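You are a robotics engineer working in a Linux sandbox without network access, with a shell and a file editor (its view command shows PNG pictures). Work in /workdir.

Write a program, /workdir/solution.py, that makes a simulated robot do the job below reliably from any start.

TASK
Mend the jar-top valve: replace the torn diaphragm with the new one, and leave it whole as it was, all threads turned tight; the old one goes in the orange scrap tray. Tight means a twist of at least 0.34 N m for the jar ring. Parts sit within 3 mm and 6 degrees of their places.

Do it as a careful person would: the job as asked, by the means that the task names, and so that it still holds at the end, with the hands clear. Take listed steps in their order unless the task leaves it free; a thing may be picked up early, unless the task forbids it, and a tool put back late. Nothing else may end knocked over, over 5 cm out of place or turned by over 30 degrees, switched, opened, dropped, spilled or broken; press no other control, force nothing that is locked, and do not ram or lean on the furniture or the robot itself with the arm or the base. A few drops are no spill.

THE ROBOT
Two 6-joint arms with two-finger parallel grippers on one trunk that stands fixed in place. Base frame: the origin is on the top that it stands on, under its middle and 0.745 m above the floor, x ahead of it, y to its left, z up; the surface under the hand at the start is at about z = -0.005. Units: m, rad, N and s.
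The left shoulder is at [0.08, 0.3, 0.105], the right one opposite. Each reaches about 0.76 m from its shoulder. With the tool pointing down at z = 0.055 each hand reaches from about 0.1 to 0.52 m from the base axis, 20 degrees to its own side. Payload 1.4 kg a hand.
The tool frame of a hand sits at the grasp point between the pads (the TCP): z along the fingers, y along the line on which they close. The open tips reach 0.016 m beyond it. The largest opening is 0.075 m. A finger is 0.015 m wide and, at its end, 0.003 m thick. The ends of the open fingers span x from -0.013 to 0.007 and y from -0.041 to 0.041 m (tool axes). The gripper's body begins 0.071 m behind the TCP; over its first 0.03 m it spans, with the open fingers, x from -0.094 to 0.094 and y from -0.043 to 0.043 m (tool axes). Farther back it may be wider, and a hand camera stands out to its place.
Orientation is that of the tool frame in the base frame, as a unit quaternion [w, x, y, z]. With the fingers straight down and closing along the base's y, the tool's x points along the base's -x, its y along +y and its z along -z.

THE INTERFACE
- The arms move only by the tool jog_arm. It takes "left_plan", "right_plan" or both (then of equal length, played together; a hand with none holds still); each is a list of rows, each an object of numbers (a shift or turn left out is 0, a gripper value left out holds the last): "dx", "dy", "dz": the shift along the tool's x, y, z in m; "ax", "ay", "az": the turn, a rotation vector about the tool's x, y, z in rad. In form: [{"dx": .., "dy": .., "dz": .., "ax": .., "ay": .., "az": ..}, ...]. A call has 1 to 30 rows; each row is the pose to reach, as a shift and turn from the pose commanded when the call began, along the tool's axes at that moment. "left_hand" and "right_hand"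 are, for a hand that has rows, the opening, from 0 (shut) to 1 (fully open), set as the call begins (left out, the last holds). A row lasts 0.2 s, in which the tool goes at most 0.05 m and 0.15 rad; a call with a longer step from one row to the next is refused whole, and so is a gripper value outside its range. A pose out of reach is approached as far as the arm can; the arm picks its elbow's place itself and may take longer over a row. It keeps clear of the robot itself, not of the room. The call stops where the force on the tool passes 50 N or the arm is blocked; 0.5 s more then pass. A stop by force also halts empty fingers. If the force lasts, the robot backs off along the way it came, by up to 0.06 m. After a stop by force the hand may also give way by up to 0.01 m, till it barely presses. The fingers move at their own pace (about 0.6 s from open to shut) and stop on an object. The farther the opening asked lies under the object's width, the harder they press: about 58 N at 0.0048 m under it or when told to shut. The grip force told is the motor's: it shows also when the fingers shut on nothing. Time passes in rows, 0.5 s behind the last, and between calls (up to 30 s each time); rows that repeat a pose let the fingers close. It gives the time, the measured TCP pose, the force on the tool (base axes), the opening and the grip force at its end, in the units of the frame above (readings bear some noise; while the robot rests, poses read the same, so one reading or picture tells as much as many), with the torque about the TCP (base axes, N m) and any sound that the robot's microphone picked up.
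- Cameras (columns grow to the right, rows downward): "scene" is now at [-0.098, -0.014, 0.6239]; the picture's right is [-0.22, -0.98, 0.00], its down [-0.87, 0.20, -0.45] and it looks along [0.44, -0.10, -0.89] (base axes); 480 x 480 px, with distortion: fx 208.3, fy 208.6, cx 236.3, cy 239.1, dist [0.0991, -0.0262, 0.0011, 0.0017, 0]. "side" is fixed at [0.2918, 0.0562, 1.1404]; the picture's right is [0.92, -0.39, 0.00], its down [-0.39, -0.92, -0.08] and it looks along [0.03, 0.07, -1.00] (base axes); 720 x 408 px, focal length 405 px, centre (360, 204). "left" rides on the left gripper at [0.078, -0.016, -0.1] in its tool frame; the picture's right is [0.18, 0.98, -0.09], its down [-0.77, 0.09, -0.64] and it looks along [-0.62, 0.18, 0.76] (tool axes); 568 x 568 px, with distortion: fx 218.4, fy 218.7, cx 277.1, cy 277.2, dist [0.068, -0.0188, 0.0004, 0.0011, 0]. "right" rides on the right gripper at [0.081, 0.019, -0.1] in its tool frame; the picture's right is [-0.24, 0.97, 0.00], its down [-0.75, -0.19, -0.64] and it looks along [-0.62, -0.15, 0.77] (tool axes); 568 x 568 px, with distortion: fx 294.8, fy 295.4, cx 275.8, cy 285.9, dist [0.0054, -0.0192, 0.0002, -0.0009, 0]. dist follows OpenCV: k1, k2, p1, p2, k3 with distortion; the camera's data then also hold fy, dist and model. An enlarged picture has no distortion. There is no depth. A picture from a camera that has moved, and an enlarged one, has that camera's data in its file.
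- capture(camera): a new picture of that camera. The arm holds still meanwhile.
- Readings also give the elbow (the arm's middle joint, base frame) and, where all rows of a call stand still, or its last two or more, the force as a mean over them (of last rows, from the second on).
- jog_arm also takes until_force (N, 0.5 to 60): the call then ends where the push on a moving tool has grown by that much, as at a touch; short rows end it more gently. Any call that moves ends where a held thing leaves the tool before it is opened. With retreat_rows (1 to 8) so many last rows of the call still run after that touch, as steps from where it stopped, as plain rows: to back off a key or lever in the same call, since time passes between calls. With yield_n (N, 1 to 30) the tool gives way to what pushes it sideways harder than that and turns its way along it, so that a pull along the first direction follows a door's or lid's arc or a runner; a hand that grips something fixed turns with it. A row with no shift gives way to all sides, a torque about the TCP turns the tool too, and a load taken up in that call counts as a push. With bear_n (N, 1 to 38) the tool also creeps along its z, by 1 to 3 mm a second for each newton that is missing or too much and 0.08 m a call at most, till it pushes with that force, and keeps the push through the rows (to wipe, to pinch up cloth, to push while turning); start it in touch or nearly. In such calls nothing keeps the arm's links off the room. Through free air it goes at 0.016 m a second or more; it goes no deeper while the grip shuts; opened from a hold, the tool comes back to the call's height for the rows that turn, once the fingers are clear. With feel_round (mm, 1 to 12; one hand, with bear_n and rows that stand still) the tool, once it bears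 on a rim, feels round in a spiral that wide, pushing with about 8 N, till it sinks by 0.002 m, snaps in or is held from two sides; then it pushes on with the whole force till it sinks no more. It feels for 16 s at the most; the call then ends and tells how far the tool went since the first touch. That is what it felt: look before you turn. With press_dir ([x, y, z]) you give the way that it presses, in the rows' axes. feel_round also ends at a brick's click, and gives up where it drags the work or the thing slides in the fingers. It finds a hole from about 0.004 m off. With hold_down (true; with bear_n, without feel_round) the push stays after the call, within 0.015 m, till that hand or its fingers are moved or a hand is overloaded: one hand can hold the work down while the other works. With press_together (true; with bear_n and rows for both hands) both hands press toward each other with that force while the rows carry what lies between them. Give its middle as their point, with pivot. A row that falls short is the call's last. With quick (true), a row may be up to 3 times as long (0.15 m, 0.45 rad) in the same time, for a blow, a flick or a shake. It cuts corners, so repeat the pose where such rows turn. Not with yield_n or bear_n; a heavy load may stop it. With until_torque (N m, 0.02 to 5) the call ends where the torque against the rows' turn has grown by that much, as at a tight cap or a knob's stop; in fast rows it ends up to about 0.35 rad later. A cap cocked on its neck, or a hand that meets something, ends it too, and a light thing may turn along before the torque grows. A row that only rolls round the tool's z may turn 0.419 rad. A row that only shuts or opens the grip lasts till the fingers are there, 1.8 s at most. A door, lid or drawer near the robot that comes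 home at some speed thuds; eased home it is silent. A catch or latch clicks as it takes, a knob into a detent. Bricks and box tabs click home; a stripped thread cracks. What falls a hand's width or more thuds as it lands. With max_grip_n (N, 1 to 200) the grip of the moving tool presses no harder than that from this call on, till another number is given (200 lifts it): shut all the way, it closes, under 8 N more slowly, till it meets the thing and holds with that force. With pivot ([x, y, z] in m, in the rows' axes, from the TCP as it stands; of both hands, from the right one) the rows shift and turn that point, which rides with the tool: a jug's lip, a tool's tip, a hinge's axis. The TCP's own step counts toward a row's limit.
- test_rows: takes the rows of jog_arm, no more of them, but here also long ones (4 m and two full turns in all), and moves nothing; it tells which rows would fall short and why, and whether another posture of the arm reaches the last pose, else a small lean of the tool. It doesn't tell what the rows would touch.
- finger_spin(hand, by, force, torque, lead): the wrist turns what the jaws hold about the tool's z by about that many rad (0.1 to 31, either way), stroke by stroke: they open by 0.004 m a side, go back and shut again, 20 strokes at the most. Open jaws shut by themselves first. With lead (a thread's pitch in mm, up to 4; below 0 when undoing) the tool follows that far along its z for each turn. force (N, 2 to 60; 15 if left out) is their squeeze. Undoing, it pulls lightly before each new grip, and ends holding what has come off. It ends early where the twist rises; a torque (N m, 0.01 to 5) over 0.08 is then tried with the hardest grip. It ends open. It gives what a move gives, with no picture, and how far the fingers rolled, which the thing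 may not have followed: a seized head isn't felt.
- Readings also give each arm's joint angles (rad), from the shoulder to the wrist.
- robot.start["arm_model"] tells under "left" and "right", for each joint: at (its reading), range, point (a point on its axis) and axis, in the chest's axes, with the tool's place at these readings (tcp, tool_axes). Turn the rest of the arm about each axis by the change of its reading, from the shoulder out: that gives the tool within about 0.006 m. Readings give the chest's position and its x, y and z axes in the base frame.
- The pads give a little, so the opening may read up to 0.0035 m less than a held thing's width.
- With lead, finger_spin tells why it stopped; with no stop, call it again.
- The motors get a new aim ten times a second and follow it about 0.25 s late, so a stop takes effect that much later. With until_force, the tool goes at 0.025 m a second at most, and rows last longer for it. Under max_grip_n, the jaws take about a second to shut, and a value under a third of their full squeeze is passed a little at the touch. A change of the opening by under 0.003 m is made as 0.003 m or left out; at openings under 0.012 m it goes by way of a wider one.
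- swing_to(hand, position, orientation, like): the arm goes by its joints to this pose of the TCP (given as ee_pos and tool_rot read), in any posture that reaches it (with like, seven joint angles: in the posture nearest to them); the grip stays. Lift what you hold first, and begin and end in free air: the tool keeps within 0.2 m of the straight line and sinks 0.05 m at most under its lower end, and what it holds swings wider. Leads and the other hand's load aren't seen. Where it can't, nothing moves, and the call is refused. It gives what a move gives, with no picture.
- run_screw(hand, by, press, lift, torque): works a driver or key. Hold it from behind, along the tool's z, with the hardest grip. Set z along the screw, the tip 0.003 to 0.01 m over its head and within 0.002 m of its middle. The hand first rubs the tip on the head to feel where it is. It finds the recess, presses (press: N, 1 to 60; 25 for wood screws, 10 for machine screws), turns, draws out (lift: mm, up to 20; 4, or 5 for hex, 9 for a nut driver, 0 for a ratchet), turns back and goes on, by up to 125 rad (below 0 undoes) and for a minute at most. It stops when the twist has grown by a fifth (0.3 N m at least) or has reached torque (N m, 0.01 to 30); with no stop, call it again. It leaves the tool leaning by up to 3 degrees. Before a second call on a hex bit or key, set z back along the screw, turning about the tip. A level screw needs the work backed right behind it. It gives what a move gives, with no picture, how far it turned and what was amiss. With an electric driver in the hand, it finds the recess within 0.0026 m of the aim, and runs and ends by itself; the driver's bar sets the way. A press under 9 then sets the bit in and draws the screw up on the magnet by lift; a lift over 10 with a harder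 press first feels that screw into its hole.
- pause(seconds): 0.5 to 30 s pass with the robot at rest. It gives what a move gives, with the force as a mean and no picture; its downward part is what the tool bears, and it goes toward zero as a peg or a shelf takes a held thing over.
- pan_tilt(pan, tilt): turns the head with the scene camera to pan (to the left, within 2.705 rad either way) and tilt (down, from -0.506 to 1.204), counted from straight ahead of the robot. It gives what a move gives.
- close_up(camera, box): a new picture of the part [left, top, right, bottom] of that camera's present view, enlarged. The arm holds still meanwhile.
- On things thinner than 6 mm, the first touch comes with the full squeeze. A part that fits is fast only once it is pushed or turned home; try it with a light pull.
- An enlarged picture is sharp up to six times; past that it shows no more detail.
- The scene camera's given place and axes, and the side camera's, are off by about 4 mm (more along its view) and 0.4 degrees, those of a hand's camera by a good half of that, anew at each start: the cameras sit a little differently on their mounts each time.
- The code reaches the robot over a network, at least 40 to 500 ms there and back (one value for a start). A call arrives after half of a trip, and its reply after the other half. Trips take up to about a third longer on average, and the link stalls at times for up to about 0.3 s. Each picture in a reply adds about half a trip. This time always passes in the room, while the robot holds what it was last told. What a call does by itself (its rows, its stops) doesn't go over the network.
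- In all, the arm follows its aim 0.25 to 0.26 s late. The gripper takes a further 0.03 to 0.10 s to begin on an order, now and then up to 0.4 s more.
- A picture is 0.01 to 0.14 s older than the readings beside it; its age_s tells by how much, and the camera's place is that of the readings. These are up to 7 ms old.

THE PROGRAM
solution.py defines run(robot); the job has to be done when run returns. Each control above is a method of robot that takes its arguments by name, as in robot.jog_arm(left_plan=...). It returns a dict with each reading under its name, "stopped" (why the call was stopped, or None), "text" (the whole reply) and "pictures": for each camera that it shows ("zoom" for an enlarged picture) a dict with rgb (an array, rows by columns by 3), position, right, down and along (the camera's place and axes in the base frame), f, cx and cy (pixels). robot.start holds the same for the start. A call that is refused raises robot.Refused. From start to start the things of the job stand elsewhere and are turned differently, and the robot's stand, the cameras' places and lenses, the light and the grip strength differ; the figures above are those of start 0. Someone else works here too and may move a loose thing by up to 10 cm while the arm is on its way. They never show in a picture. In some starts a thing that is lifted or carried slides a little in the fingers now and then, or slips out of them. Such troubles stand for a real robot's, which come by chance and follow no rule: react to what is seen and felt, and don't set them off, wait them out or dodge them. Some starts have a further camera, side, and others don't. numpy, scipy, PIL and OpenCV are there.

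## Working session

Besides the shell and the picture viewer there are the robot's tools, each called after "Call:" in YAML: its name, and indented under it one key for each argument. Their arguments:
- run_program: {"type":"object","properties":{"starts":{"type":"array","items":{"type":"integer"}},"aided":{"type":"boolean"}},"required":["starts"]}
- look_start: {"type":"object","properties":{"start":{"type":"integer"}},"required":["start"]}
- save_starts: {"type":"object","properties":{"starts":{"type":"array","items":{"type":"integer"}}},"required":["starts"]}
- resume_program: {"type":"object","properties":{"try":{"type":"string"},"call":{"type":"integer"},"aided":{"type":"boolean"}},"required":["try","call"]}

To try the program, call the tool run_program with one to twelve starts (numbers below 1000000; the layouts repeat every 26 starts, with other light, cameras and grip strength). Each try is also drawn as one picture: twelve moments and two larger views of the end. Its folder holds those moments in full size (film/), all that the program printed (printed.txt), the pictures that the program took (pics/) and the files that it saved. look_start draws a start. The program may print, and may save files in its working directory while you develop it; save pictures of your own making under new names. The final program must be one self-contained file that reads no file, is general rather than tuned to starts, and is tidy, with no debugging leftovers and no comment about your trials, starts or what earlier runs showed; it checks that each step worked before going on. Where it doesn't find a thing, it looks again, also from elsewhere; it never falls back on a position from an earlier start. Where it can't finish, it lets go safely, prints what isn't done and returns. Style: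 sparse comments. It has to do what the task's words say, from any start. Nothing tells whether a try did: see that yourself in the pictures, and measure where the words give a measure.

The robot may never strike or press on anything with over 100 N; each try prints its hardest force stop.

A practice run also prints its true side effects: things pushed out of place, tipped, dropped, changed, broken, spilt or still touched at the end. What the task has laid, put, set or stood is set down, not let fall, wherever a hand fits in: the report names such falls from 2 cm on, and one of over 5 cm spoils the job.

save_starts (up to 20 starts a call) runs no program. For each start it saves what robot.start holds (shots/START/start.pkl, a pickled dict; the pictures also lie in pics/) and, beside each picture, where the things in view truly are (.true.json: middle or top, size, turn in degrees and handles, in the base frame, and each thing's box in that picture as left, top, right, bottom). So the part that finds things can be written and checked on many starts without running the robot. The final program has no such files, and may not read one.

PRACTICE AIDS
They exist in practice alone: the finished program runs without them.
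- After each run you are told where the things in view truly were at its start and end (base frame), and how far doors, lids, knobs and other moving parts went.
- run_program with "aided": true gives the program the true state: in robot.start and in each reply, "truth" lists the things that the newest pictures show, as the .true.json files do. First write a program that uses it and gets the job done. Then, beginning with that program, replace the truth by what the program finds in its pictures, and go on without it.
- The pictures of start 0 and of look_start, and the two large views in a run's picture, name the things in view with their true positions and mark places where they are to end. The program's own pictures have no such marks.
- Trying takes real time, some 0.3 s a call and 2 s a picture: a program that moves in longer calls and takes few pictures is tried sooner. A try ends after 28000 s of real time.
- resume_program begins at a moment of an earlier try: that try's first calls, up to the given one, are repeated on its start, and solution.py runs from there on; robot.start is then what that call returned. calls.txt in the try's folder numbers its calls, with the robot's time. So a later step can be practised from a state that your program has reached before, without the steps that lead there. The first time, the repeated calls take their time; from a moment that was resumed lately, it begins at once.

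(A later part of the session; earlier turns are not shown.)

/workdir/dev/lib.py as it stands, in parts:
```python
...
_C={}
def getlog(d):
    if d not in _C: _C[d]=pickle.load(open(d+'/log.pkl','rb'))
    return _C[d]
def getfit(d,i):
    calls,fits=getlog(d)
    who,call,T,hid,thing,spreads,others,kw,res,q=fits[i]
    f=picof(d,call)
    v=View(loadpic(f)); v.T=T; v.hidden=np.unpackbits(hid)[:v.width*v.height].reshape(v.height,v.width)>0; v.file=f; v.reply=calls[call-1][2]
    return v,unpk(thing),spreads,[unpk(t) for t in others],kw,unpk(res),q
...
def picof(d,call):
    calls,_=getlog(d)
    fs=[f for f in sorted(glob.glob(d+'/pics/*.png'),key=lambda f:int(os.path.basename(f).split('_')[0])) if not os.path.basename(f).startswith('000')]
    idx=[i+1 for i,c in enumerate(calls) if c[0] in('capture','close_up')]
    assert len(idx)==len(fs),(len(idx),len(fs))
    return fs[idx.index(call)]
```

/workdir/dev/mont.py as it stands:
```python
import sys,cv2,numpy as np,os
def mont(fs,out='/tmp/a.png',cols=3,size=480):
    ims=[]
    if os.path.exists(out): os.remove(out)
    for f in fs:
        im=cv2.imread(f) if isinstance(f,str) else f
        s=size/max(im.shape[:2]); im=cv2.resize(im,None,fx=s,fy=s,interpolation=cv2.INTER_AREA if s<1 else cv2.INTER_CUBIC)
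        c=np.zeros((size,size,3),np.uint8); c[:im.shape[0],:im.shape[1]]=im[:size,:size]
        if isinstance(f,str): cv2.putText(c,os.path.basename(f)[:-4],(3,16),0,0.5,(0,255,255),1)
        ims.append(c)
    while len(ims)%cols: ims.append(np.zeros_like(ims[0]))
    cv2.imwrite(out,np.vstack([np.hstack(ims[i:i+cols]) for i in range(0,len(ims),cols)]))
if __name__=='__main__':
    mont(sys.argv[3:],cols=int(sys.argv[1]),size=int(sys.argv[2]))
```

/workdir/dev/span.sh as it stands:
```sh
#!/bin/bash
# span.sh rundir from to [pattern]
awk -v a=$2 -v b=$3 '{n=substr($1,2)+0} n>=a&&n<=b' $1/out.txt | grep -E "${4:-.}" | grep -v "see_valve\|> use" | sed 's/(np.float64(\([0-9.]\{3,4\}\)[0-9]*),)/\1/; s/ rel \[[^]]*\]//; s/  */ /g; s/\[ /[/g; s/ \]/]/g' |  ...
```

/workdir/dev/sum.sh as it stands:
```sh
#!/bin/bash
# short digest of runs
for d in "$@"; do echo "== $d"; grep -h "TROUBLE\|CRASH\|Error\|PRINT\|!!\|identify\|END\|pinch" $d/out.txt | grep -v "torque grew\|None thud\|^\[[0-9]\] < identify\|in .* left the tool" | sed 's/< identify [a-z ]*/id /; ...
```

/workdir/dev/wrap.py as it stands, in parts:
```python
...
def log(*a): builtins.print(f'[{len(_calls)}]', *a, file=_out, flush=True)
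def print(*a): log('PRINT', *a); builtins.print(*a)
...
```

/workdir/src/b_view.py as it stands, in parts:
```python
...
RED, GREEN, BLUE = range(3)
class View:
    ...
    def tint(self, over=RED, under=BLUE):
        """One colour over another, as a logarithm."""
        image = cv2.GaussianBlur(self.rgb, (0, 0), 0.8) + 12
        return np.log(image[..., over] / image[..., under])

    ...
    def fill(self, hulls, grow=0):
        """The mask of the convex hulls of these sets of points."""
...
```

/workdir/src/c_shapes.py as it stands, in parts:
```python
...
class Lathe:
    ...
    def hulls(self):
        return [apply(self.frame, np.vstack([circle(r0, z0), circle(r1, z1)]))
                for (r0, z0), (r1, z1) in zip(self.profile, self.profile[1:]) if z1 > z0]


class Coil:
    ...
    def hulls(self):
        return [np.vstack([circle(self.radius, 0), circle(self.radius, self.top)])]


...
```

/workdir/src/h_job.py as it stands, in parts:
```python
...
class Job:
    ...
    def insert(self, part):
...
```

```bash
cd /workdir && cat dev/lib.py dev/drops.py dev/t_neg.sh dev/t_neg.py dev/sf.py 2>/dev/null
```

```text
import glob,json,pickle,re,os,sys,time
exec(''.join(open(f).read() for f in sorted(glob.glob('/workdir/src/*.py'))))
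from mont import mont
np.set_printoptions(precision=2,suppress=True,linewidth=170)
def loadpic(f):
    d=json.load(open(f[:-4]+'.json')); d['rgb']=cv2.imread(f)[:,:,::-1].copy(); return d
def loadrun(d):
    """list of (call name, kw, readings, View or None)"""
    L,st=pickle.load(open(d+'/log.pkl','rb'))
    fs=[f for f in sorted(glob.glob(d+'/pics/*.png'),key=lambda f:int(os.path.basename(f).split('_')[0])) if not os.path.basename(f).startswith('000')]
    n=sum(1 for l in L if l[0] in('capture','close_up')); fs=fs[len(fs)-n:]
    out=[]
    for l in L:
        v=None
        if l[0] in('capture','close_up'):
            f=fs.pop(0); v=View(loadpic(f)); v.file=f
        out.append((l[0],l[1],l[2],v))
    return out,st
def toolpose(r,side):
    w,x,y,z=r[side+'_tool_rot']; return pose(Rotation.from_quat([x,y,z,w]).as_matrix(),r[side+'_ee_pos'])
def truth(r): return {t['name']:t for t in r['truth']}
def draw(v,pts,scale=1,col=(0,255,255),im=None):
    if im is None: im=cv2.resize(v.rgb[:,:,::-1].astype(np.uint8),None,fx=scale,fy=scale,interpolation=cv2.INTER_CUBIC)
    for u in (v.project(pts)+0.5)*scale-0.5: cv2.circle(im,(int(u[0]*16),int(u[1]*16)),14,col,-1,cv2.LINE_AA,4)
    return im

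if os.path.exists('/tmp/a.png'): os.remove('/tmp/a.png')
SH={'fix':FIXTURE,'dia':TORN.shape,'ring':RING.shape,'bonnet':BONNET.shape,'spring':SPRING.shape}
def unpk(t): return Thing(SH[t[0]],t[1],t[2])
_C={}
def getlog(d):
    if d not in _C: _C[d]=pickle.load(open(d+'/log.pkl','rb'))
    return _C[d]
def getfit(d,i):
    calls,fits=getlog(d)
    who,call,T,hid,thing,spreads,others,kw,res,q=fits[i]
    f=picof(d,call)
    v=View(loadpic(f)); v.T=T; v.hidden=np.unpackbits(hid)[:v.width*v.height].reshape(v.height,v.width)>0; v.file=f; v.reply=calls[call-1][2]
    return v,unpk(thing),spreads,[unpk(t) for t in others],kw,unpk(res),q
def showfit(v,res,others=(),prior=None,scale=1,label=''):
    im=cv2.resize(v.rgb[:,:,::-1].astype(np.uint8),None,fx=scale,fy=scale,interpolation=cv2.INTER_CUBIC)
    if prior is not None:
        X,_,s=prior.outline(v.eye,others); im=draw(v,X[s],scale,(255,0,255),im)
    X,_,s=res.outline(v.eye,others); im=draw(v,X[s],scale,(0,255,255),im)
    cv2.putText(im,label,(3,18),0,0.6,(0,255,0),1)
    return im
def picof(d,call):
    calls,_=getlog(d)
    fs=[f for f in sorted(glob.glob(d+'/pics/*.png'),key=lambda f:int(os.path.basename(f).split('_')[0])) if not os.path.basename(f).startswith('000')]
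    idx=[i+1 for i,c in enumerate(calls) if c[0] in('capture','close_up')]
    assert len(idx)==len(fs),(len(idx),len(fs))
    return fs[idx.index(call)]
from lib import *
PARTS={p.name:p for p in (RING,BONNET,SPRING,TORN,NEW)}
def cases(pat='../runs/022_*'):
    for d in sorted(glob.glob(pat)):
        for c in pickle.load(open(d+'/drops.pkl','rb')):
            b=Bench.__new__(Bench); b.__dict__.update(c['state']); b.valve=unpk(c['valve']); b.seated=[PARTS[n] for n in c['seated']]; b.loose={PARTS[n]:unpk(t) for n,t in c['loose'].items()}
            def views(kind,d=d,c=c):
                for n,call,T,hid in c['views']:
                    if n==kind:
                        v=View(loadpic(picof(d,call))); v.T=T; v.hidden=np.unpackbits(hid)[:v.width*v.height].reshape(v.height,v.width)>0; yield v
            yield d[-2:],PARTS[c['part']],b,c,views
if __name__=='__main__':
    ims=[]
    for s,p,b,c,views in cases():
        if (s,p.name[:3]) in [('14','bon'),('20','bon'),('16','tor'),('19','spr')]:
            for v in [*views('near'),*list(views('hand'))[-2:]]: ims.append(v.rgb[:,:,::-1].astype(np.uint8))
    for s,p,b,c,views in cases():
        if (s,p.name[:3]) in [('18','bon'),('18','jar'),('12','new'),('13','new'),('23','new'),('22','jar')]:
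            ims.append(next(views('mouth')).rgb[:,:,::-1].astype(np.uint8))
    mont(ims,cols=6,size=300)
cd /workdir/dev; export OMP_NUM_THREADS=1 OPENBLAS_NUM_THREADS=1; (python3 t_neg.py 0 > /tmp/o0 & python3 t_neg.py 1 > /tmp/o1; wait); sort /tmp/o0 /tmp/o1 | awk '{k=$1" "$2" "$3; if(k!=p) printf "\n%s: ",k; p=k; printf "%s ", $4":"substr($5,3)}'
from drops import *
cv2.setNumThreads(1)
rng=np.random.default_rng(0); k=int(sys.argv[1])
for i,(s,p,b,c,views) in enumerate(cases()):
    if i%2!=k: continue
    t=c['true']; out=[]
    def pos(kind,th,q):
        e=norm(th.middle-t)/MM; dt=abs(np.degrees(lean(th.T))-(c['tilt']%180 if p is SPRING else c['tilt'])); print('POS',p.name[:4],kind,s,f'{q:.2f}'+(f'(e{e:.0f},t{dt:.0f})' if e>9 or dt>9 else ''))
    v=next(views('mouth')); th,q=b.identify(v,p,b.in_valve(p,p.rest).middle)
    if b.in_mouth(t): pos('mouth',th,q); continue
    print('NEG',p.name[:4],'mouth',s,f'{q:.2f}')
    pos('bench',*b.identify(next(views('true')),p,t+rng.normal(size=3)*[.004,.004,0]))
    o=[x for x in PARTS.values() if x.shape is not p.shape and x is not NEW]; o=o[rng.integers(len(o))]
    def neg(kind,v,x):
        th,q=b.identify(v,o,x)
        if b.thing(o) is None or norm(b.thing(o).middle-th.middle)>0.012: print('NEG',o.name[:4],kind,s+p.name[:1],f'{q:.2f}',flush=True)
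    neg('other',next(views("true")),t)
    for v in views('handtrue'):
        x=b.valve.local(t); x=b.valve.world([np.clip(x[0],-85,85),32*np.sign(x[1]),20])
        if v.inside(v.project(x),60) and norm(x-t)>0.03: neg('plate',v,x)
from lib import *
d=sys.argv[1]; ims=[]
for i in map(int,sys.argv[2:]):
    v,t,sp,o,kw,res,q=getfit(d,i); ims.append(showfit(v,res,o,t,label=f'#{i} q={q:.2f}'))
mont(ims,cols=min(3,len(ims)),size=520)
```

```bash
cd /workdir && dev/sum.sh runs/023_start12 runs/023_start13 | cut -c1-140 | head -120
```

```text
== runs/023_start12
[187] TROUBLE DROPPED new diaphragm into the valve
[191] id [359 64 6] lean 0 q=0.62 (2.3s)
[243] TROUBLE in pick the spring is not where it was
[247] id [276 122 3] lean 87 q=0.46 (3.5s)
[247] > pinch spring 
[249] TROUBLE in pinch the spring is not where it was
[253] id [132 215 5] lean 63 q=0.29 (15.5s)
(+10) [270] id [445 229 4] lean 2 q=0.65 (4.4s)
[367] TROUBLE DROPPED jar ring into the valve
[371] id [393 356 4] lean 179 q=0.42 (11.7s)
(+5) [380] id [394 359 2] lean 180 q=0.53 (2.6s)
[565] TROUBLE in insert the jar ring does not go home
[727] TROUBLE in insert the jar ring does not go home
[882] TROUBLE in insert the jar ring does not go home
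[908] TROUBLE in insert the jar ring is not seen in the fingers
[938] TROUBLE in insert the jar ring is not seen in the fingers
[941] TROUBLE in set_down the jar ring is not seen in the fingers
[946] id [253 228 3] lean 177 q=0.41 (15.2s)
(+2) [952] id [253 230 3] lean 180 q=0.48 (3.1s)
[975] TROUBLE in set_down the jar ring is not where it was
[979] id [192 339. 23] lean 80 q=0.12 (14.7s)
[980] id [260 296 3] lean 17 q=0.48 (14.4s)
[988] TROUBLE in pick the jar ring is not where it was
[992] id [130 329 15] lean 116 q=0.23 (14.3s)
(+1) [994] id [260 298 3] lean 177 q=0.40 (14.0s)
[998] id [261 299 3] lean 179 q=0.50 (3.3s)
[1188] END time 2317 cpu 612
== runs/023_start13
[113] TROUBLE DROPPED bonnet out of the valve
[117] id [ 27 -14 24] lean 66 q=0.10 (9.9s)
[118] id [ 69 -45. 11] lean 104 q=0.56 (2.8s)
[168] TROUBLE DROPPED torn diaphragm into the scrap tray
[172] id [ 221 -126 5] lean 162 q=0.56 (2.5s)
[182] TROUBLE in pick the fingers do not hold the torn diaphragm
[186] id [ 218. -129 5] lean 141 q=0.50 (2.5s)
[186] > pinch torn diaphragm 
[194] TROUBLE in set_down the torn diaphragm is not seen in the fingers
[197] TROUBLE in set_down the torn diaphragm is not seen in the fingers
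[202] id [ 32 -20. 13] lean 32 q=0.20 (8.6s)
(+2) [209] id [ 47 175 18] lean 106 q=0.42 (8.6s)
(+1) [211] id [238 -91 9] lean 1 q=0.50 (2.2s)
[211] > pinch torn diaphragm 
[220] TROUBLE in set_down the torn diaphragm is not seen in the fingers
[223] TROUBLE in set_down the torn diaphragm is not seen in the fingers
[228] id [ 30 -20 11] lean 33 q=0.25 (8.5s)
(+3) [236] id [ 50 185 18] lean 73 q=0.41 (9.4s)
(+2) [247] id [ 57 177 14] lean 106 q=0.41 (9.3s)
(+4) [260] id [ 44 176 16] lean 106 q=0.40 (9.4s)
(+2) [263] id [423 168 6] lean 120 q=0.45 (2.0s)
[265] TROUBLE in pick the torn diaphragm is not where it was
[269] id [318 137 15] lean 55 q=0.32 (10.3s)
(+3) [277] id [ 46 176 17] lean 106 q=0.41 (9.7s)
(+3) [289] id [ 50 184. 22] lean 73 q=0.43 (9.2s)
(+6) [304] id [ 49 176 16] lean 106 q=0.42 (9.8s)
(+3) [308] id [422 168. 6] lean 120 q=0.42 (8.2s)
(+3) [314] id [309 142 21] lean 90 q=0.43 (9.0s)
(+1) [316] id [305 129. 25] lean 90 q=0.40 (8.5s)
(+8) [326] TROUBLE in pick the torn diaphragm is not where it was
[330] id [296 136 31] lean 54 q=0.22 (11.7s)
(+2) [337] id [ 48. 176 16] lean 106 q=0.43 (11.6s)
(+1) [347] id [ 46 176 15] lean 106 q=0.41 (11.2s)
(+5) [361] id [ 63 180 3] lean 106 q=0.41 (12.2s)
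[362] id [ 443 -198 1] lean 122 q=0.40 (10.4s)
(+2) [365] id [425 173 -1] lean 120 q=0.41 (10.1s)
(+2) [370] id [310 147 15] lean 90 q=0.42 (13.0s)
(+1) [372] id [311. 148 23] lean 90 q=0.43 (12.3s)
(+10) [387] TROUBLE in pick the hand does not get at the torn diaphragm
[389] > pinch torn diaphragm 
[390] !! jog_arm None None REACH
[391] TROUBLE in pinch an arm fell short
[393] > pinch torn diaphragm 
[394] !! jog_arm None None REACH
[395] TROUBLE in pinch an arm fell short
[397] !! jog_arm None None REACH
[397] PRINT Stopped: an arm fell short. Not done: torn diaphragm into the scrap tray; new diaphragm into the valve; spring into the valve; b
[399] END time 1641 cpu 970
```

View /workdir/start0/pics/000_scene.png

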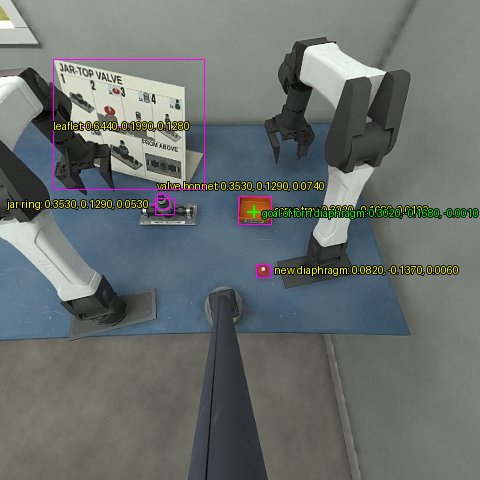

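```bash
cd /workdir && dev/span.sh runs/023_start12 380 450 | cut -c1-150 | head -70
```

```text
[380] < identify jar ring [394.6 359.7 2.9] lean 180 q=0.53 (2.6s)
[380] < plan left h 19 lean 0 [350. 384. -5.] 3.14 (9.7s)
[380] > pick jar ring into the valve
[380] < plan left h 19 lean 0 [350. 384. -5.] 3.14 (10.8s)
[381] < follow l at [396.1 361. 44.6] h 20 lean 0 err [1.4 1.3 0.9] [0.2 -0.3 0.3] F [0.1 -0.4 1.8] Mz -0.03 w 75.0 
[382] fit#1444 see_part ring q=0.40 d [-2.6 -2.6 0.5] dt 0.6 low [-186. 5.9 18.5] lean 179.4 ERR [-0. -0.2 -1.] tilt 180
[382] fit#1445 see_part ring q=0.36 d [-2. -2.1 -0.7] dt 2.5 low [-186.4 6.1 17.2] lean 177.0 ERR [0.6 0.2 -2.2] tilt 180
[383] < follow l at [393.6 359.5 35.] h 20 lean 0 err [1.6 2.4 0.8] [0.2 -0.2 0.3] F [0.6 0. 0.6] Mz -0.02 w 75.0 
[384] < follow l at [391.5 356.6 32.3] h 19 lean 0 err [-0.5 -0.6 -1.8] [-0. 0.2 -0.2] F [-0.3 -0.1 -0.2] Mz -0.02 w 75.0 
[385] < follow l at [390.6 356.9 13.2] h 19 lean 0 err [-1.4 -0.3 0.4] [0.1 -0. -0.1] F [-1.4 0.1 1.6] Mz 0.02 w 75.0 
[386] < follow l at [390.5 356.5 11.5] h 19 lean 0 err [-1.5 -0.6 -1.3] [-0. 0.2 -0.2] F [-1.6 -0.8 0.6] Mz 0.0 w 75.0 
[387] < follow l at [393.4 357.7 12.2] h 19 lean 0 err [1.4 0.5 -0.6] [0. -0.1 0.1] F [2.4 0.1 -0.1] Mz -0.02 w 75.0 
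[388] < follow l at [393.4 356.7 12.2] h 19 lean 0 err [1.4 -0.5 -0.6] [0.1 0.1 -0.1] F [1. 0.4 0.] Mz -0.05 w 75.0 
[389] < follow l at [392.5 357.4 11.6] h 19 lean 0 err [0.5 0.2 -1.2] [0. -0.2 0.1] F [2.4 0.9 0.4] Mz 0.01 w 75.0 
[390] fit#1446 see_part ring q=0.32 d [0.1 0.6 -0.1] dt 0.2 low [-186.7 5.9 18.5] lean 179.2 ERR [0.1 0.4 -1.] tilt 180
[390] fit#1447 see_part ring q=0.30 d [0.1 0.6 -0.1] dt 0.8 low [-186.5 5.8 18.4] lean 178.6 ERR [0.1 0.4 -1.1] tilt 180
[391] < follow l at [391.8 356.7 11.7] h 19 lean 0 err [-0.4 -1.1 -1.] [0.1 0.2 -0.1] F [-0.4 -0.7 -0.4] Mz -0.01 w 75.0 
[392] < follow l at [390.8 357.4 12.2] h 19 lean 0 err [-1.4 -0.4 -0.5] [-0. 0.3 0.] F [0.9 0.2 -0.6] Mz -0.01 w 75.0 
[393] < follow l at [391.5 357.7 12.5] h 19 lean 0 err [-0.7 -0.1 -0.2] [0.1 0.2 0.] F [-0.7 -0.3 -0.4] Mz 0.03 w 75.0 
[394] < follow l at [392.5 356.8 13.6] h 19 lean 0 err [0.4 -1. 0.9] [0.1 -0. -0.1] F [0.2 0.6 -0.6] Mz -0.03 w 75.0 
[395] < follow l at [392.5 359. 13.5] h 19 lean 0 err [0.4 1.2 0.8] [0.1 -0. 0.1] F [0.3 0.1 0.1] Mz 0.04 w 75.0 
[396] < follow l at [392.4 359.3 13.5] h 20 lean 0 err [0.2 1.5 0.8] [-0.2 -0.3 0.2] F [0.4 0.2 0.] Mz 0.02 w 54.6 
[397] fit#1448 see_load ring q=0.33 d [0.1 0.1 0.3] dt 0.3 low [-188. 5.2 18.8] lean 179.4 ERR [0.8 0.7 -0.8] tilt 180
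[397] fit#1449 see_load ring q=0.30 d [0.2 0.1 0.1] dt 0.7 low [-187.9 5.2 18.6] lean 178.8 ERR [0.9 0.7 -0.9] tilt 180
[398] < follow l at [393.5 359.1 25.7] h 20 lean 0 err [1.3 1.3 -3.] [-0.3 0. 0.2] F [-1.7 0.2 -0.9] Mz 0.03 w 54.6 
[398] > set_down jar ring [350. 384. -5.] 
[399] < follow l at [354.3 385.9 32.1] h 20 lean 1 err [3.8 1.6 4.] [0.2 -0.4 0.1] F [4.5 -0.8 0.8] Mz 0.07 w 54.6 
[400] fit#1450 see_load ring q=0.30 d [0. 0. -0.] dt 0.0 low [-206.1 -40.8 38.5] lean 179.6 ERR [0.8 1.2 -0.2] tilt 179
[400] fit#1451 see_load ring q=0.22 d [0.9 0.5 -1.2] dt 2.4 low [-206.6 -40.3 37.3] lean 177.2 ERR [1.7 1.8 -1.4] tilt 179
[401] < follow l at [353.1 385.6 23.6] h 20 lean 1 err [2.5 1.3 2.5] [0. -0.3 -0.1] F [0.6 0. 0.5] Mz -0.01 w 54.6 
[402] < follow l at [349.5 383.2 19.9] h 20 lean 1 err [-1.1 -1.1 -1.2] [-0.1 0.2 0.2] F [-2.2 -0.6 -0.8] Mz -0.07 w 54.6 
[403] < follow l at [349.6 385.5 19.8] h 20 lean 1 err [-1. 1.1 -1.3] [-0.1 0.1 0.2] F [0.1 -0.9 -0.3] Mz 0.01 w 54.6 
[404] < follow l at [349.3 385.6 20.1] h 20 lean 1 err [-1.3 1.2 -1.] [-0. 0. 0.1] F [5.3 0.6 -1.1] Mz 0.05 w 54.6 
[405] < follow l at [351.2 384.3 21.] h 20 lean 1 err [0.6 0. -0.] [-0. -0.1 -0.1] F [-1.4 -0.6 -0.7] Mz 0.02 w 54.6 
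[406] < follow l at [352.6 386.6 14.3] h 20 lean 1 err [2. 2.3 4.3] [0.2 -0.6 0.] F [3.4 1.2 3.1] Mz 0.02 w 54.6 
[407] < follow l at [352.7 385.1 14.3] h 19 lean 1 err [2.1 0.8 0.3] [0.2 -0.6 -0.2] F [0.8 0.2 0.7] Mz 0.05 w 54.6 
[408] < follow l at [351.3 384.8 14.7] h 19 lean 1 err [0.7 0.5 0.6] [0.1 -0.2 -0.2] F [-1.2 -0.1 -1.3] Mz 0.0 w 74.7 
[409] < follow l at [352.4 383.9 43.3] h 19 lean 1 err [1.9 -0.4 -0.8] [-0. 0. -0.2] F [-2.3 -0.3 -1.1] Mz -0.03 w 74.7 
[410] fit#1452 see_part ring q=0.22 d [0. 0.4 2.] dt 0.7 low [-205.3 -42.4 1.4] lean 0.8 ERR [1.2 -0.1 2.] tilt 180
[410] fit#1453 see_part ring q=0.19 d [-0. 0.3 1.3] dt 4.9 low [-205.7 -41.6 0.7] lean 4.9 ERR [1.2 -0.3 1.3] tilt 180
[410] < plan left h 24 lean 0 into the valve 0.0 
[410] > pick jar ring into the valve
[410] < plan left h 24 lean 0 into the valve 0.0 
[411] < follow l at [354.7 384.3 51.4] h 24 lean 1 err [2.4 -0.9 4.1] [-0. -0.7 -0.2] F [-4.8 -2.4 -1.6] Mz 0.02 w 74.7 
[412] fit#1454 see_part ring q=0.27 d [-0.9 1.4 -2.9] dt 0.8 low [-206.5 -43.6 -1.6] lean 0.2 ERR [0.3 1.3 -0.9] tilt 180
[412] fit#1455 see_part ring q=0.26 d [-0.8 1.4 -0.4] dt 2.4 low [-206.2 -43.6 1.1] lean 2.6 ERR [0.4 1.3 1.6] tilt 180
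[413] < follow l at [355. 384.6 37.9] h 24 lean 1 err [3.6 -2. 3.5] [-0.1 -0.8 -0.1] F [1.2 -0.6 -0.6] Mz 0.03 w 74.7 
[414] < follow l at [351. 385.9 34.8] h 24 lean 0 err [-0.4 -0.6 0.4] [-0.2 0.1 -0.1] F [0.7 -0.9 0.2] Mz 0.02 w 74.7 
[415] < follow l at [351. 387.1 16.1] h 24 lean 0 err [-0.4 0.6 0.5] [-0.1 0. -0.1] F [0. -0.4 -0.1] Mz 0.02 w 74.7 
[416] fit#1456 see_part ring q=0.21 d [0.8 -0.3 -0.6] dt 0.5 low [-206.5 -42.7 -2.3] lean 0.4 ERR [1.1 0.9 -1.5] tilt 180
[416] fit#1457 see_part ring q=0.20 d [0.2 -0.6 2.4] dt 3.6 low [-206.4 -42.8 0.9] lean 3.5 ERR [0.5 0.7 1.5] tilt 180
[417] < follow l at [350.9 387.3 16.] h 24 lean 0 err [-1.3 1.1 1.] [-0.2 0.1 -0.1] F [-0.5 -0.9 1.1] Mz -0.02 w 74.7 
[418] < follow l at [352.3 386.6 13.8] h 24 lean 1 err [0.1 0.4 -1.2] [0.1 0.2 -0.1] F [3.5 2.7 0.9] Mz -0.07 w 74.7 
[419] < follow l at [352.3 387. 13.8] h 24 lean 0 err [0.1 0.8 -1.2] [0. 0.1 0.] F [0.4 0.6 1.2] Mz 0.0 w 54.9 
[420] fit#1458 see_load ring q=0.24 d [-0.4 0.1 0.5] dt 0.5 low [-207.1 -43.5 -1.8] lean 0.4 ERR [1.4 0.7 -1.] tilt 180
[420] fit#1459 see_load ring q=0.23 d [-0.4 0.1 0.5] dt 0.5 low [-207.1 -43.5 -1.8] lean 0.5 ERR [1.4 0.7 -1.] tilt 180
[421] < follow l at [350.7 386.8 26.6] h 25 lean 1 err [-1.5 0.5 -4.4] [-0. 0.4 0.1] F [0.6 0.1 -1.4] Mz 0.01 w 54.9 
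[421] > insert jar ring
[422] < follow l at [349. 188.9 130.3] h -20 lean 1 err [2.4 1.2 -0.6] [0.2 0.4 0.4] F [-1.8 0.1 -0.7] Mz 0.01 w 54.9 
[423] < follow l at [349.2 189.1 125.3] h -20 lean 1 err [2.6 1.4 -1.9] [0.2 0.3 0.1] F [4.4 -1.3 1.1] Mz 0.06 w 54.9 
[424] < follow l at [347. 187. 126.1] h -21 lean 1 err [0.4 -0.7 -1.1] [0.2 0.3 -0.2] F [1.8 -0.5 1.2] Mz -0.01 w 54.9 
[426] fit#1461 see_load ring q=0.21 d [0.4 -0. 3.1] dt 0.2 low [-0.3 0.7 121.4] lean 0.5 ERR [0.6 0. 1.6] tilt 179
[426] fit#1462 see_load ring q=0.18 d [1.4 0.2 0.6] dt 5.4 low [-1.3 2.4 118.7] lean 5.3 ERR [1.6 0.2 -1.] tilt 179
[427] < follow l at [345.5 185.9 75.6] h -21 lean 0 err [-0.7 -1.1 1.6] [0. -0.3 -0.2] F [0.1 0.6 0.3] Mz -0.01 w 54.9 
[428] < follow l at [345.8 186.3 75.1] h -21 lean 0 err [-0.5 -0.7 1.1] [0.1 -0.2 -0.1] F [-2.1 0.8 0.2] Mz 0.02 w 54.9 
[429] < follow l at [346. 186.4 75.1] h -21 lean 0 err [-0.3 -0.6 1.1] [0.1 -0.2 -0.1] F [-1.6 0.7 1.7] Mz 0.0 w 54.9 
[430] < follow l at [346.2 187.2 75.] h -20 lean 0 err [0. 0.2 1.] [0.1 -0.2 0.] F [-1.5 0. 2.3] Mz 0.01 w 54.9 
[432] fit#1464 see_load ring q=0.23 d [-0.1 -0. 0.1] dt 0.3 low [1. 0.1 67.2] lean 0.3 ERR [0.8 0.1 1.7] tilt 179
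[432] fit#1465 see_load ring q=0.23 d [-0.2 -0.1 0.2] dt 0.4 low [1. 0. 67.3] lean 0.4 ERR [0.8 0.1 1.8] tilt 179
[433] < follow l at [346.6 187.6 74.9] h -20 lean 0 err [0.2 -0.6 1.] [-0.5 0.1 0.1] F [3.5 -2.3 2.9] Mz 0.03 w 54.9 
```

```bash
cd /workdir && dev/span.sh runs/023_start13 168 212 | cut -c1-150 | head -70; cd dev; cat > /tmp/v.py <<'E'
import sys; sys.path.insert(0,'/workdir/dev')
from lib import *
d=sys.argv[1]; calls,_=getlog(d); ims=[]
a,b=map(int,sys.argv[2:4])
for i in range(a,b+1):
    if calls[i-1][0] in('capture','close_up'):
        im=cv2.resize(cv2.imread(picof(d,i)),(400,400)); cv2.putText(im,str(i),(3,28),0,1,(0,255,0),2); ims.append(im)
mont(ims,cols=min(5,len(ims)),size=300)
E
cp /tmp/v.py pics.py; python3 pics.py ../runs/023_start13 171 211
```

```text
[168] < follow r at [196. -205.9 72.] h 1 lean 1 err [-1.1 -0.5 1.7] [0.1 0.6 0.] F [0.1 -0.3 0.] Mz 0.0 w 0.0 
[168] TROUBLE DROPPED torn diaphragm into the scrap tray
[168] TROUBLE in set_down left the tool
[168] > recover torn diaphragm
[169] < follow r at [196.2 -205.5 72.1] h 1 lean 1 err [-0.9 -0.1 1.8] [0.1 0.2 -0.1] F [0.6 -0.1 0.3] Mz 0.04 w 12.0 
[170] < follow r at [197.1 -204.9 111.3] h 1 lean 1 err [-0. 0.6 0.9] [-0. 0.5 -0.2] F [-1.5 -0.6 -2.2] Mz 0.02 w 12.0 
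[170] > find torn diaphragm
[172] < identify torn diaphragm [221.1 -126.7 5.4] lean 162 q=0.56 (2.5s)
[172] < plan right h 67 lean 4 into the scrap tray 2.83 (1.3s)
[172] > pick torn diaphragm into the scrap tray
[172] < plan right h 67 lean 4 into the scrap tray 2.83 
[173] < follow r at [220.2 -124.8 54.2] h 66 lean 4 err [-0.5 0.2 3.] [0.6 0.2 -0.5] F [1.8 0.1 2.6] Mz -0.02 w 64.9 
[174] fit#178 see_part dia q=0.47 d [2.8 1.3 1.] dt 0.7 low [209.6 27.7 20.8] lean 162.7 ERR [1.6 -1.3 -2.2] tilt 163
[174] fit#179 see_part dia q=0.48 d [2.9 1.4 0.9] dt 0.8 low [209.6 27.7 20.7] lean 162.8 ERR [1.7 -1.2 -2.3] tilt 163
[175] < follow r at [222.3 -123. 45.6] h 66 lean 4 err [-1.2 0.8 3.3] [0.7 0.1 -0.5] F [-0.8 0.1 0.8] Mz -0.05 w 64.9 
[176] < follow r at [223. -123.4 43.5] h 67 lean 4 err [-0.5 0.3 1.2] [0.3 0.5 0.] F [-0.5 0.2 1.6] Mz -0.02 w 64.9 
[177] < follow r at [221.8 -124. 20.6] h 67 lean 4 err [-1.7 -0.2 0.7] [0.3 0.4 0.1] F [-1.4 -2.3 0.4] Mz 0.04 w 64.9 
[178] < follow r at [223. -125.1 19.6] h 67 lean 4 err [-0.5 -1.4 -0.2] [-0.2 0.1 0.2] F [-1.9 -1.8 -0.5] Mz 0.02 w 64.9 
[179] < follow r at [223.9 -123.8 19.7] h 67 lean 4 err [0.4 -0.1 -0.1] [-0.2 0.1 0.2] F [0. -1.7 -0.6] Mz 0.03 w 64.9 
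[180] fit#180 see_part dia q=0.34 d [0.1 0.2 0.7] dt 0.1 low [209.4 27.7 21.5] lean 162.8 ERR [1.7 -1. -1.5] tilt 163
[180] fit#181 see_part dia q=0.34 d [0.1 0.2 0.6] dt 0.1 low [209.4 27.7 21.5] lean 162.8 ERR [1.7 -1. -1.6] tilt 163
[181] < follow r at [224. -123.3 20.2] h 67 lean 4 err [0.4 0.2 -0.3] [-0. 0.1 0.2] F [-1.2 -0.9 -0.9] Mz 0.01 w 64.9 
[182] < follow r at [225. -123.2 20.5] h 67 lean 5 err [1.5 0.3 0.] [-0.3 -0.3 0.1] F [-0.2 -1. 0.3] Mz 0.03 w 34.7 
[182] TROUBLE in pick the fingers do not hold the torn diaphragm
[182] > recover torn diaphragm
[183] < follow r at [224.9 -123.1 20.5] h 67 lean 5 err [1.4 0.4 0.] [-0.3 -0.3 0.2] F [-0.8 -1.2 0.1] Mz -0.02 w 46.6 
[184] < follow r at [225.8 -122.2 58.2] h 67 lean 5 err [2.3 1.3 -2.3] [-0.6 -0. 0.2] F [-0.2 0.8 -0.9] Mz -0.01 w 46.6 
[184] > find torn diaphragm
[186] < identify torn diaphragm [218. -129.2 5.6] lean 141 q=0.50 (2.5s)
[186] < plan () 
[186] > pinch torn diaphragm 
[187] < follow r at [219.7 -128.6 54.9] h 30 lean 0 err [1.9 0.2 -0.1] [-0.2 -0.4 0.1] F [-4.2 -3.3 -1.1] Mz -0.05 w 52.7 
[188] fit#203 see_part dia q=0.52 d [-0.2 -0.3 0.1] dt 0.3 low [222.5 17.2 17.9] lean 140.7 ERR [4.5 1.5 -4.] tilt 141
[188] fit#204 see_part dia q=0.53 d [-0.2 -0.3 0.2] dt 0.6 low [222.6 17.1 17.9] lean 140.4 ERR [4.5 1.5 -3.9] tilt 141
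[189] < follow r at [220.6 -127.6 15.6] h 30 lean 1 err [3.1 1.5 0.9] [-0.2 -0.5 0.] F [0.3 -0.4 -0.7] Mz -0.01 w 52.7 
[190] < follow r at [217.1 -129.8 13.] h 30 lean 1 err [-0.4 -0.7 -1.7] [-0.6 -0.2 0.1] F [1.2 0.7 0.] Mz 0.02 w 52.7 
[191] < follow r at [216.6 -129.2 13.4] h 30 lean 0 err [-1. -0.1 -1.3] [-0.1 -0. -0.1] F [0.5 -0.2 0.2] Mz 0.02 w 23.1 
[192] < follow r at [215. -130.4 27.7] h 30 lean 0 err [-2.5 -1.4 -3.] [-0.3 0.2 -0.1] F [1.4 1.4 -2.1] Mz -0.01 w 23.1 
[192] > set_down torn diaphragm [174. -40. -5.] 
[193] < follow r at [172.6 -39.5 29.8] h 60 lean 0 err [-0.2 0.8 0.5] [0.1 0. -0.3] F [0.1 1.1 1.9] Mz 0.02 w 23.1 
[194] fit#205 see_load dia q=0.06 d [0.2 0.3 2.1] dt 0.1 low [149. -44.6 36.5] lean 140.5 ERR [5.7 11.3 -11.5] tilt 138
[194] fit#206 see_load dia q=0.14 d [-0.2 -0.3 2.8] dt 8.1 low [150.5 -45.8 36.1] lean 132.9 ERR [5.3 10.7 -10.8] tilt 138
[194] TROUBLE in set_down the torn diaphragm is not seen in the fingers
[194] > recover torn diaphragm
[195] < follow r at [172.8 -40.7 42.6] h 60 lean 1 err [0. -0.4 -2.7] [-0.4 0.2 -0.4] F [-0.3 -0.6 -0.9] Mz -0.02 w 23.1 
[195] > set_down torn diaphragm [174. -40. -5.] 
[196] < follow r at [172.3 -40.6 30.9] h 60 lean 1 err [-0.4 -0.3 1.6] [0.3 0. -0.] F [-0.1 0.7 2.3] Mz -0.05 w 23.1 
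[197] fit#207 see_load dia q=0.06 d [0.6 0.4 2.] dt 0.1 low [150.1 -44.2 37.4] lean 139.9 ERR [6.9 10.2 -11.5] tilt 138
[197] fit#208 see_load dia q=0.14 d [-0.6 -0.3 2.7] dt 6.5 low [151.7 -45.7 37.2] lean 133.4 ERR [5.8 9.6 -10.8] tilt 138
[197] TROUBLE in set_down the torn diaphragm is not seen in the fingers
[198] < follow r at [171.7 -39.8 15.] h 60 lean 1 err [-1. 0.6 1.4] [0.2 0.1 0.] F [0.5 0.3 0.8] Mz 0.01 w 23.1 
[199] < follow r at [171.7 -40.6 13.6] h 60 lean 1 err [-1. -0.2 -0.] [0.2 0.1 -0.] F [0.5 0.2 -0.1] Mz 0.0 w 36.1 
[200] < follow r at [171.8 -41.8 51.9] h 60 lean 0 err [-0.8 -1.4 -1.7] [-0.2 0.3 -0.] F [0.1 -0.4 -0.8] Mz -0.04 w 36.1 
[200] > find torn diaphragm
[202] < identify torn diaphragm [32.1 -20. 13.9] lean 32 q=0.20 (8.6s)
[203] < identify torn diaphragm [179.7 -32.7 19.3] lean 143 q=0.25 (8.4s)
[205] < follow r at [238.2 -375.2 149.5] h -23 lean 0 err [3.3 -1.1 -0.5] [-0.2 -0.1 0.4] F [0.8 0. 0.7] Mz 0.0 w 36.1 
[208] < identify torn diaphragm [326.3 -466.7 5.4] lean 153 q=0.21 (7.8s)
[209] < identify torn diaphragm [47.4 175.7 18.9] lean 106 q=0.42 (8.6s)
[210] < identify torn diaphragm [203.1 -166.5 15.5] lean 79 q=0.31 (7.6s)
[211] < identify torn diaphragm [238.1 -91.6 9.5] lean 1 q=0.50 (2.2s)
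[211] < plan () 
[211] > pinch torn diaphragm 
[212] !! jog_arm None thud 
```

View /tmp/a.png

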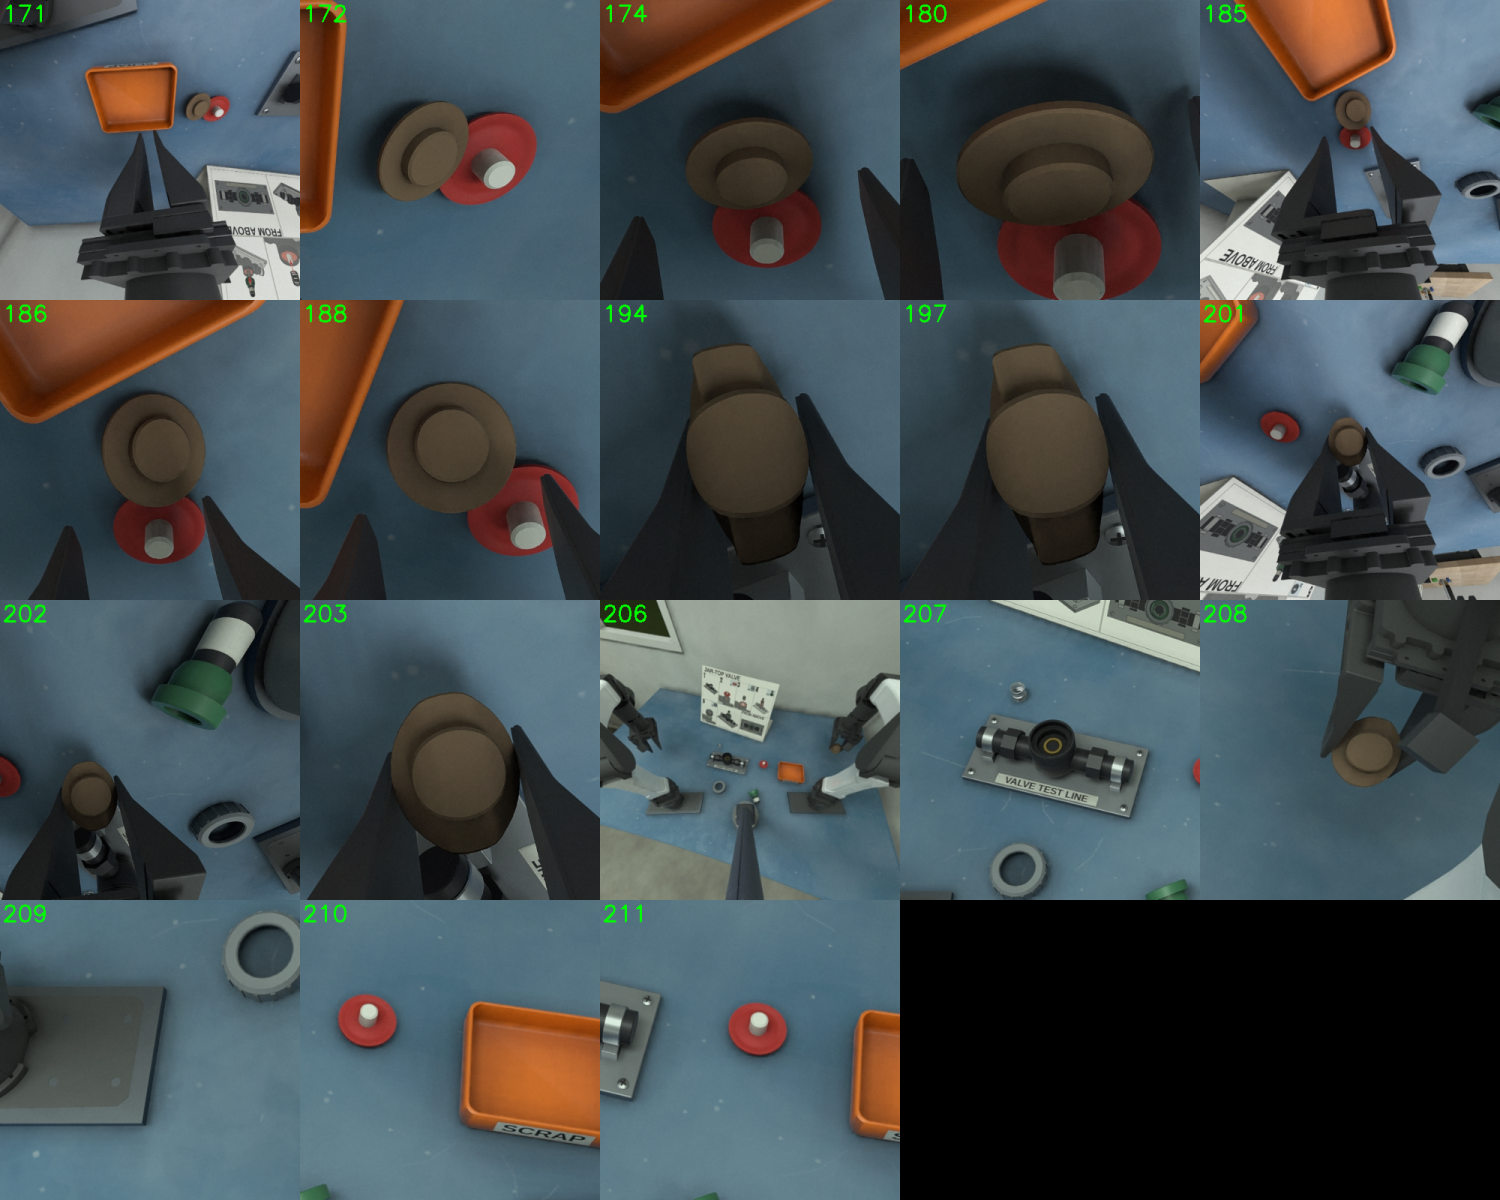

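```bash
cd /workdir/dev && cat > t_col.py <<'E'
from lib import *
res={}
for d in sorted(glob.glob('../runs/02[0-3]_*')):
    if not os.path.exists(d+'/log.pkl'): continue
    _C.clear(); calls,fits=getlog(d); n={}
    for i,f in enumerate(fits):
        if f[0] in('see_part',) and f[-1]>0.3 and f[5][2]<0.1:
            try: v,t,sp,o,kw,r,q=getfit(d,i)
            except AssertionError: break
            m=v.fill(r.hulls())&~v.hidden
            a,b=v.tint()[m],v.tint(RED,GREEN)[m]
            k=f[4][0]
            if k=='dia': k='new' if np.percentile(b,80)>0.45 else 'torn'
            res.setdefault(k,[]).append([np.percentile(a,25),np.percentile(a,50),np.percentile(a,75),np.percentile(b,25),np.percentile(b,50),np.percentile(b,75)])
for k,r in res.items():
    r=np.array(r); print(k,len(r)); print(np.percentile(r,[0,5,50,95,100],axis=0))
E
python3 t_col.py
```

```text
Traceback (most recent call last):
  File "/workdir/dev/t_col.py", line 5, in <module>
    _C.clear(); calls,fits=getlog(d); n={}
    ^^
NameError: name '_C' is not defined
```

```bash
cd /workdir/dev && sed -i 's/^res={}/import lib; _C=lib._C; res={}/' t_col.py && python3 t_col.py
```

```text
ring 235
[[-0.54 -0.46 -0.37 -0.3  -0.28 -0.23]
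 [-0.4  -0.18 -0.16 -0.19 -0.11 -0.1 ]
 [-0.16 -0.09 -0.06 -0.12 -0.05 -0.04]
 [-0.03  0.02  0.04 -0.03  0.02  0.03]
 [ 0.01  0.06  0.07  0.05  0.06  0.07]]
bonnet 111
[[-0.39 -0.28 -0.18 -0.48 -0.35 -0.11]
 [-0.33 -0.22 -0.13 -0.43 -0.32 -0.09]
 [-0.22 -0.14 -0.05 -0.37 -0.22 -0.03]
 [-0.09  0.01  0.06 -0.27 -0.1   0.06]
 [-0.02  0.03  0.1  -0.21 -0.    0.08]]
spring 121
[[-0.51 -0.38 -0.14 -0.26 -0.18 -0.12]
 [-0.44 -0.23 -0.13 -0.22 -0.14 -0.1 ]
 [-0.15 -0.05  0.01 -0.08 -0.04  0.02]
 [ 0.1   0.15  0.35  0.07  0.09  0.17]
 [ 0.12  0.23  0.45  0.09  0.13  0.27]]
torn 82
[[-0.    0.18  0.21 -0.03  0.02  0.03]
 [ 0.14  0.21  0.23 -0.01  0.05  0.06]
 [ 0.27  0.3   0.32  0.09  0.12  0.13]
 [ 0.42  0.44  0.45  0.21  0.23  0.24]
 [ 0.46  0.47  0.49  0.25  0.26  0.27]]
new 83
[[-0.11 -0.06  0.74 -0.09 -0.03  0.68]
 [ 0.27  0.75  0.8   0.34  0.66  0.7 ]
 [ 0.8   0.93  0.98  0.74  0.83  0.87]
 [ 1.06  1.17  1.22  0.92  1.    1.06]
 [ 1.09  1.2   1.23  1.    1.05  1.08]]
```

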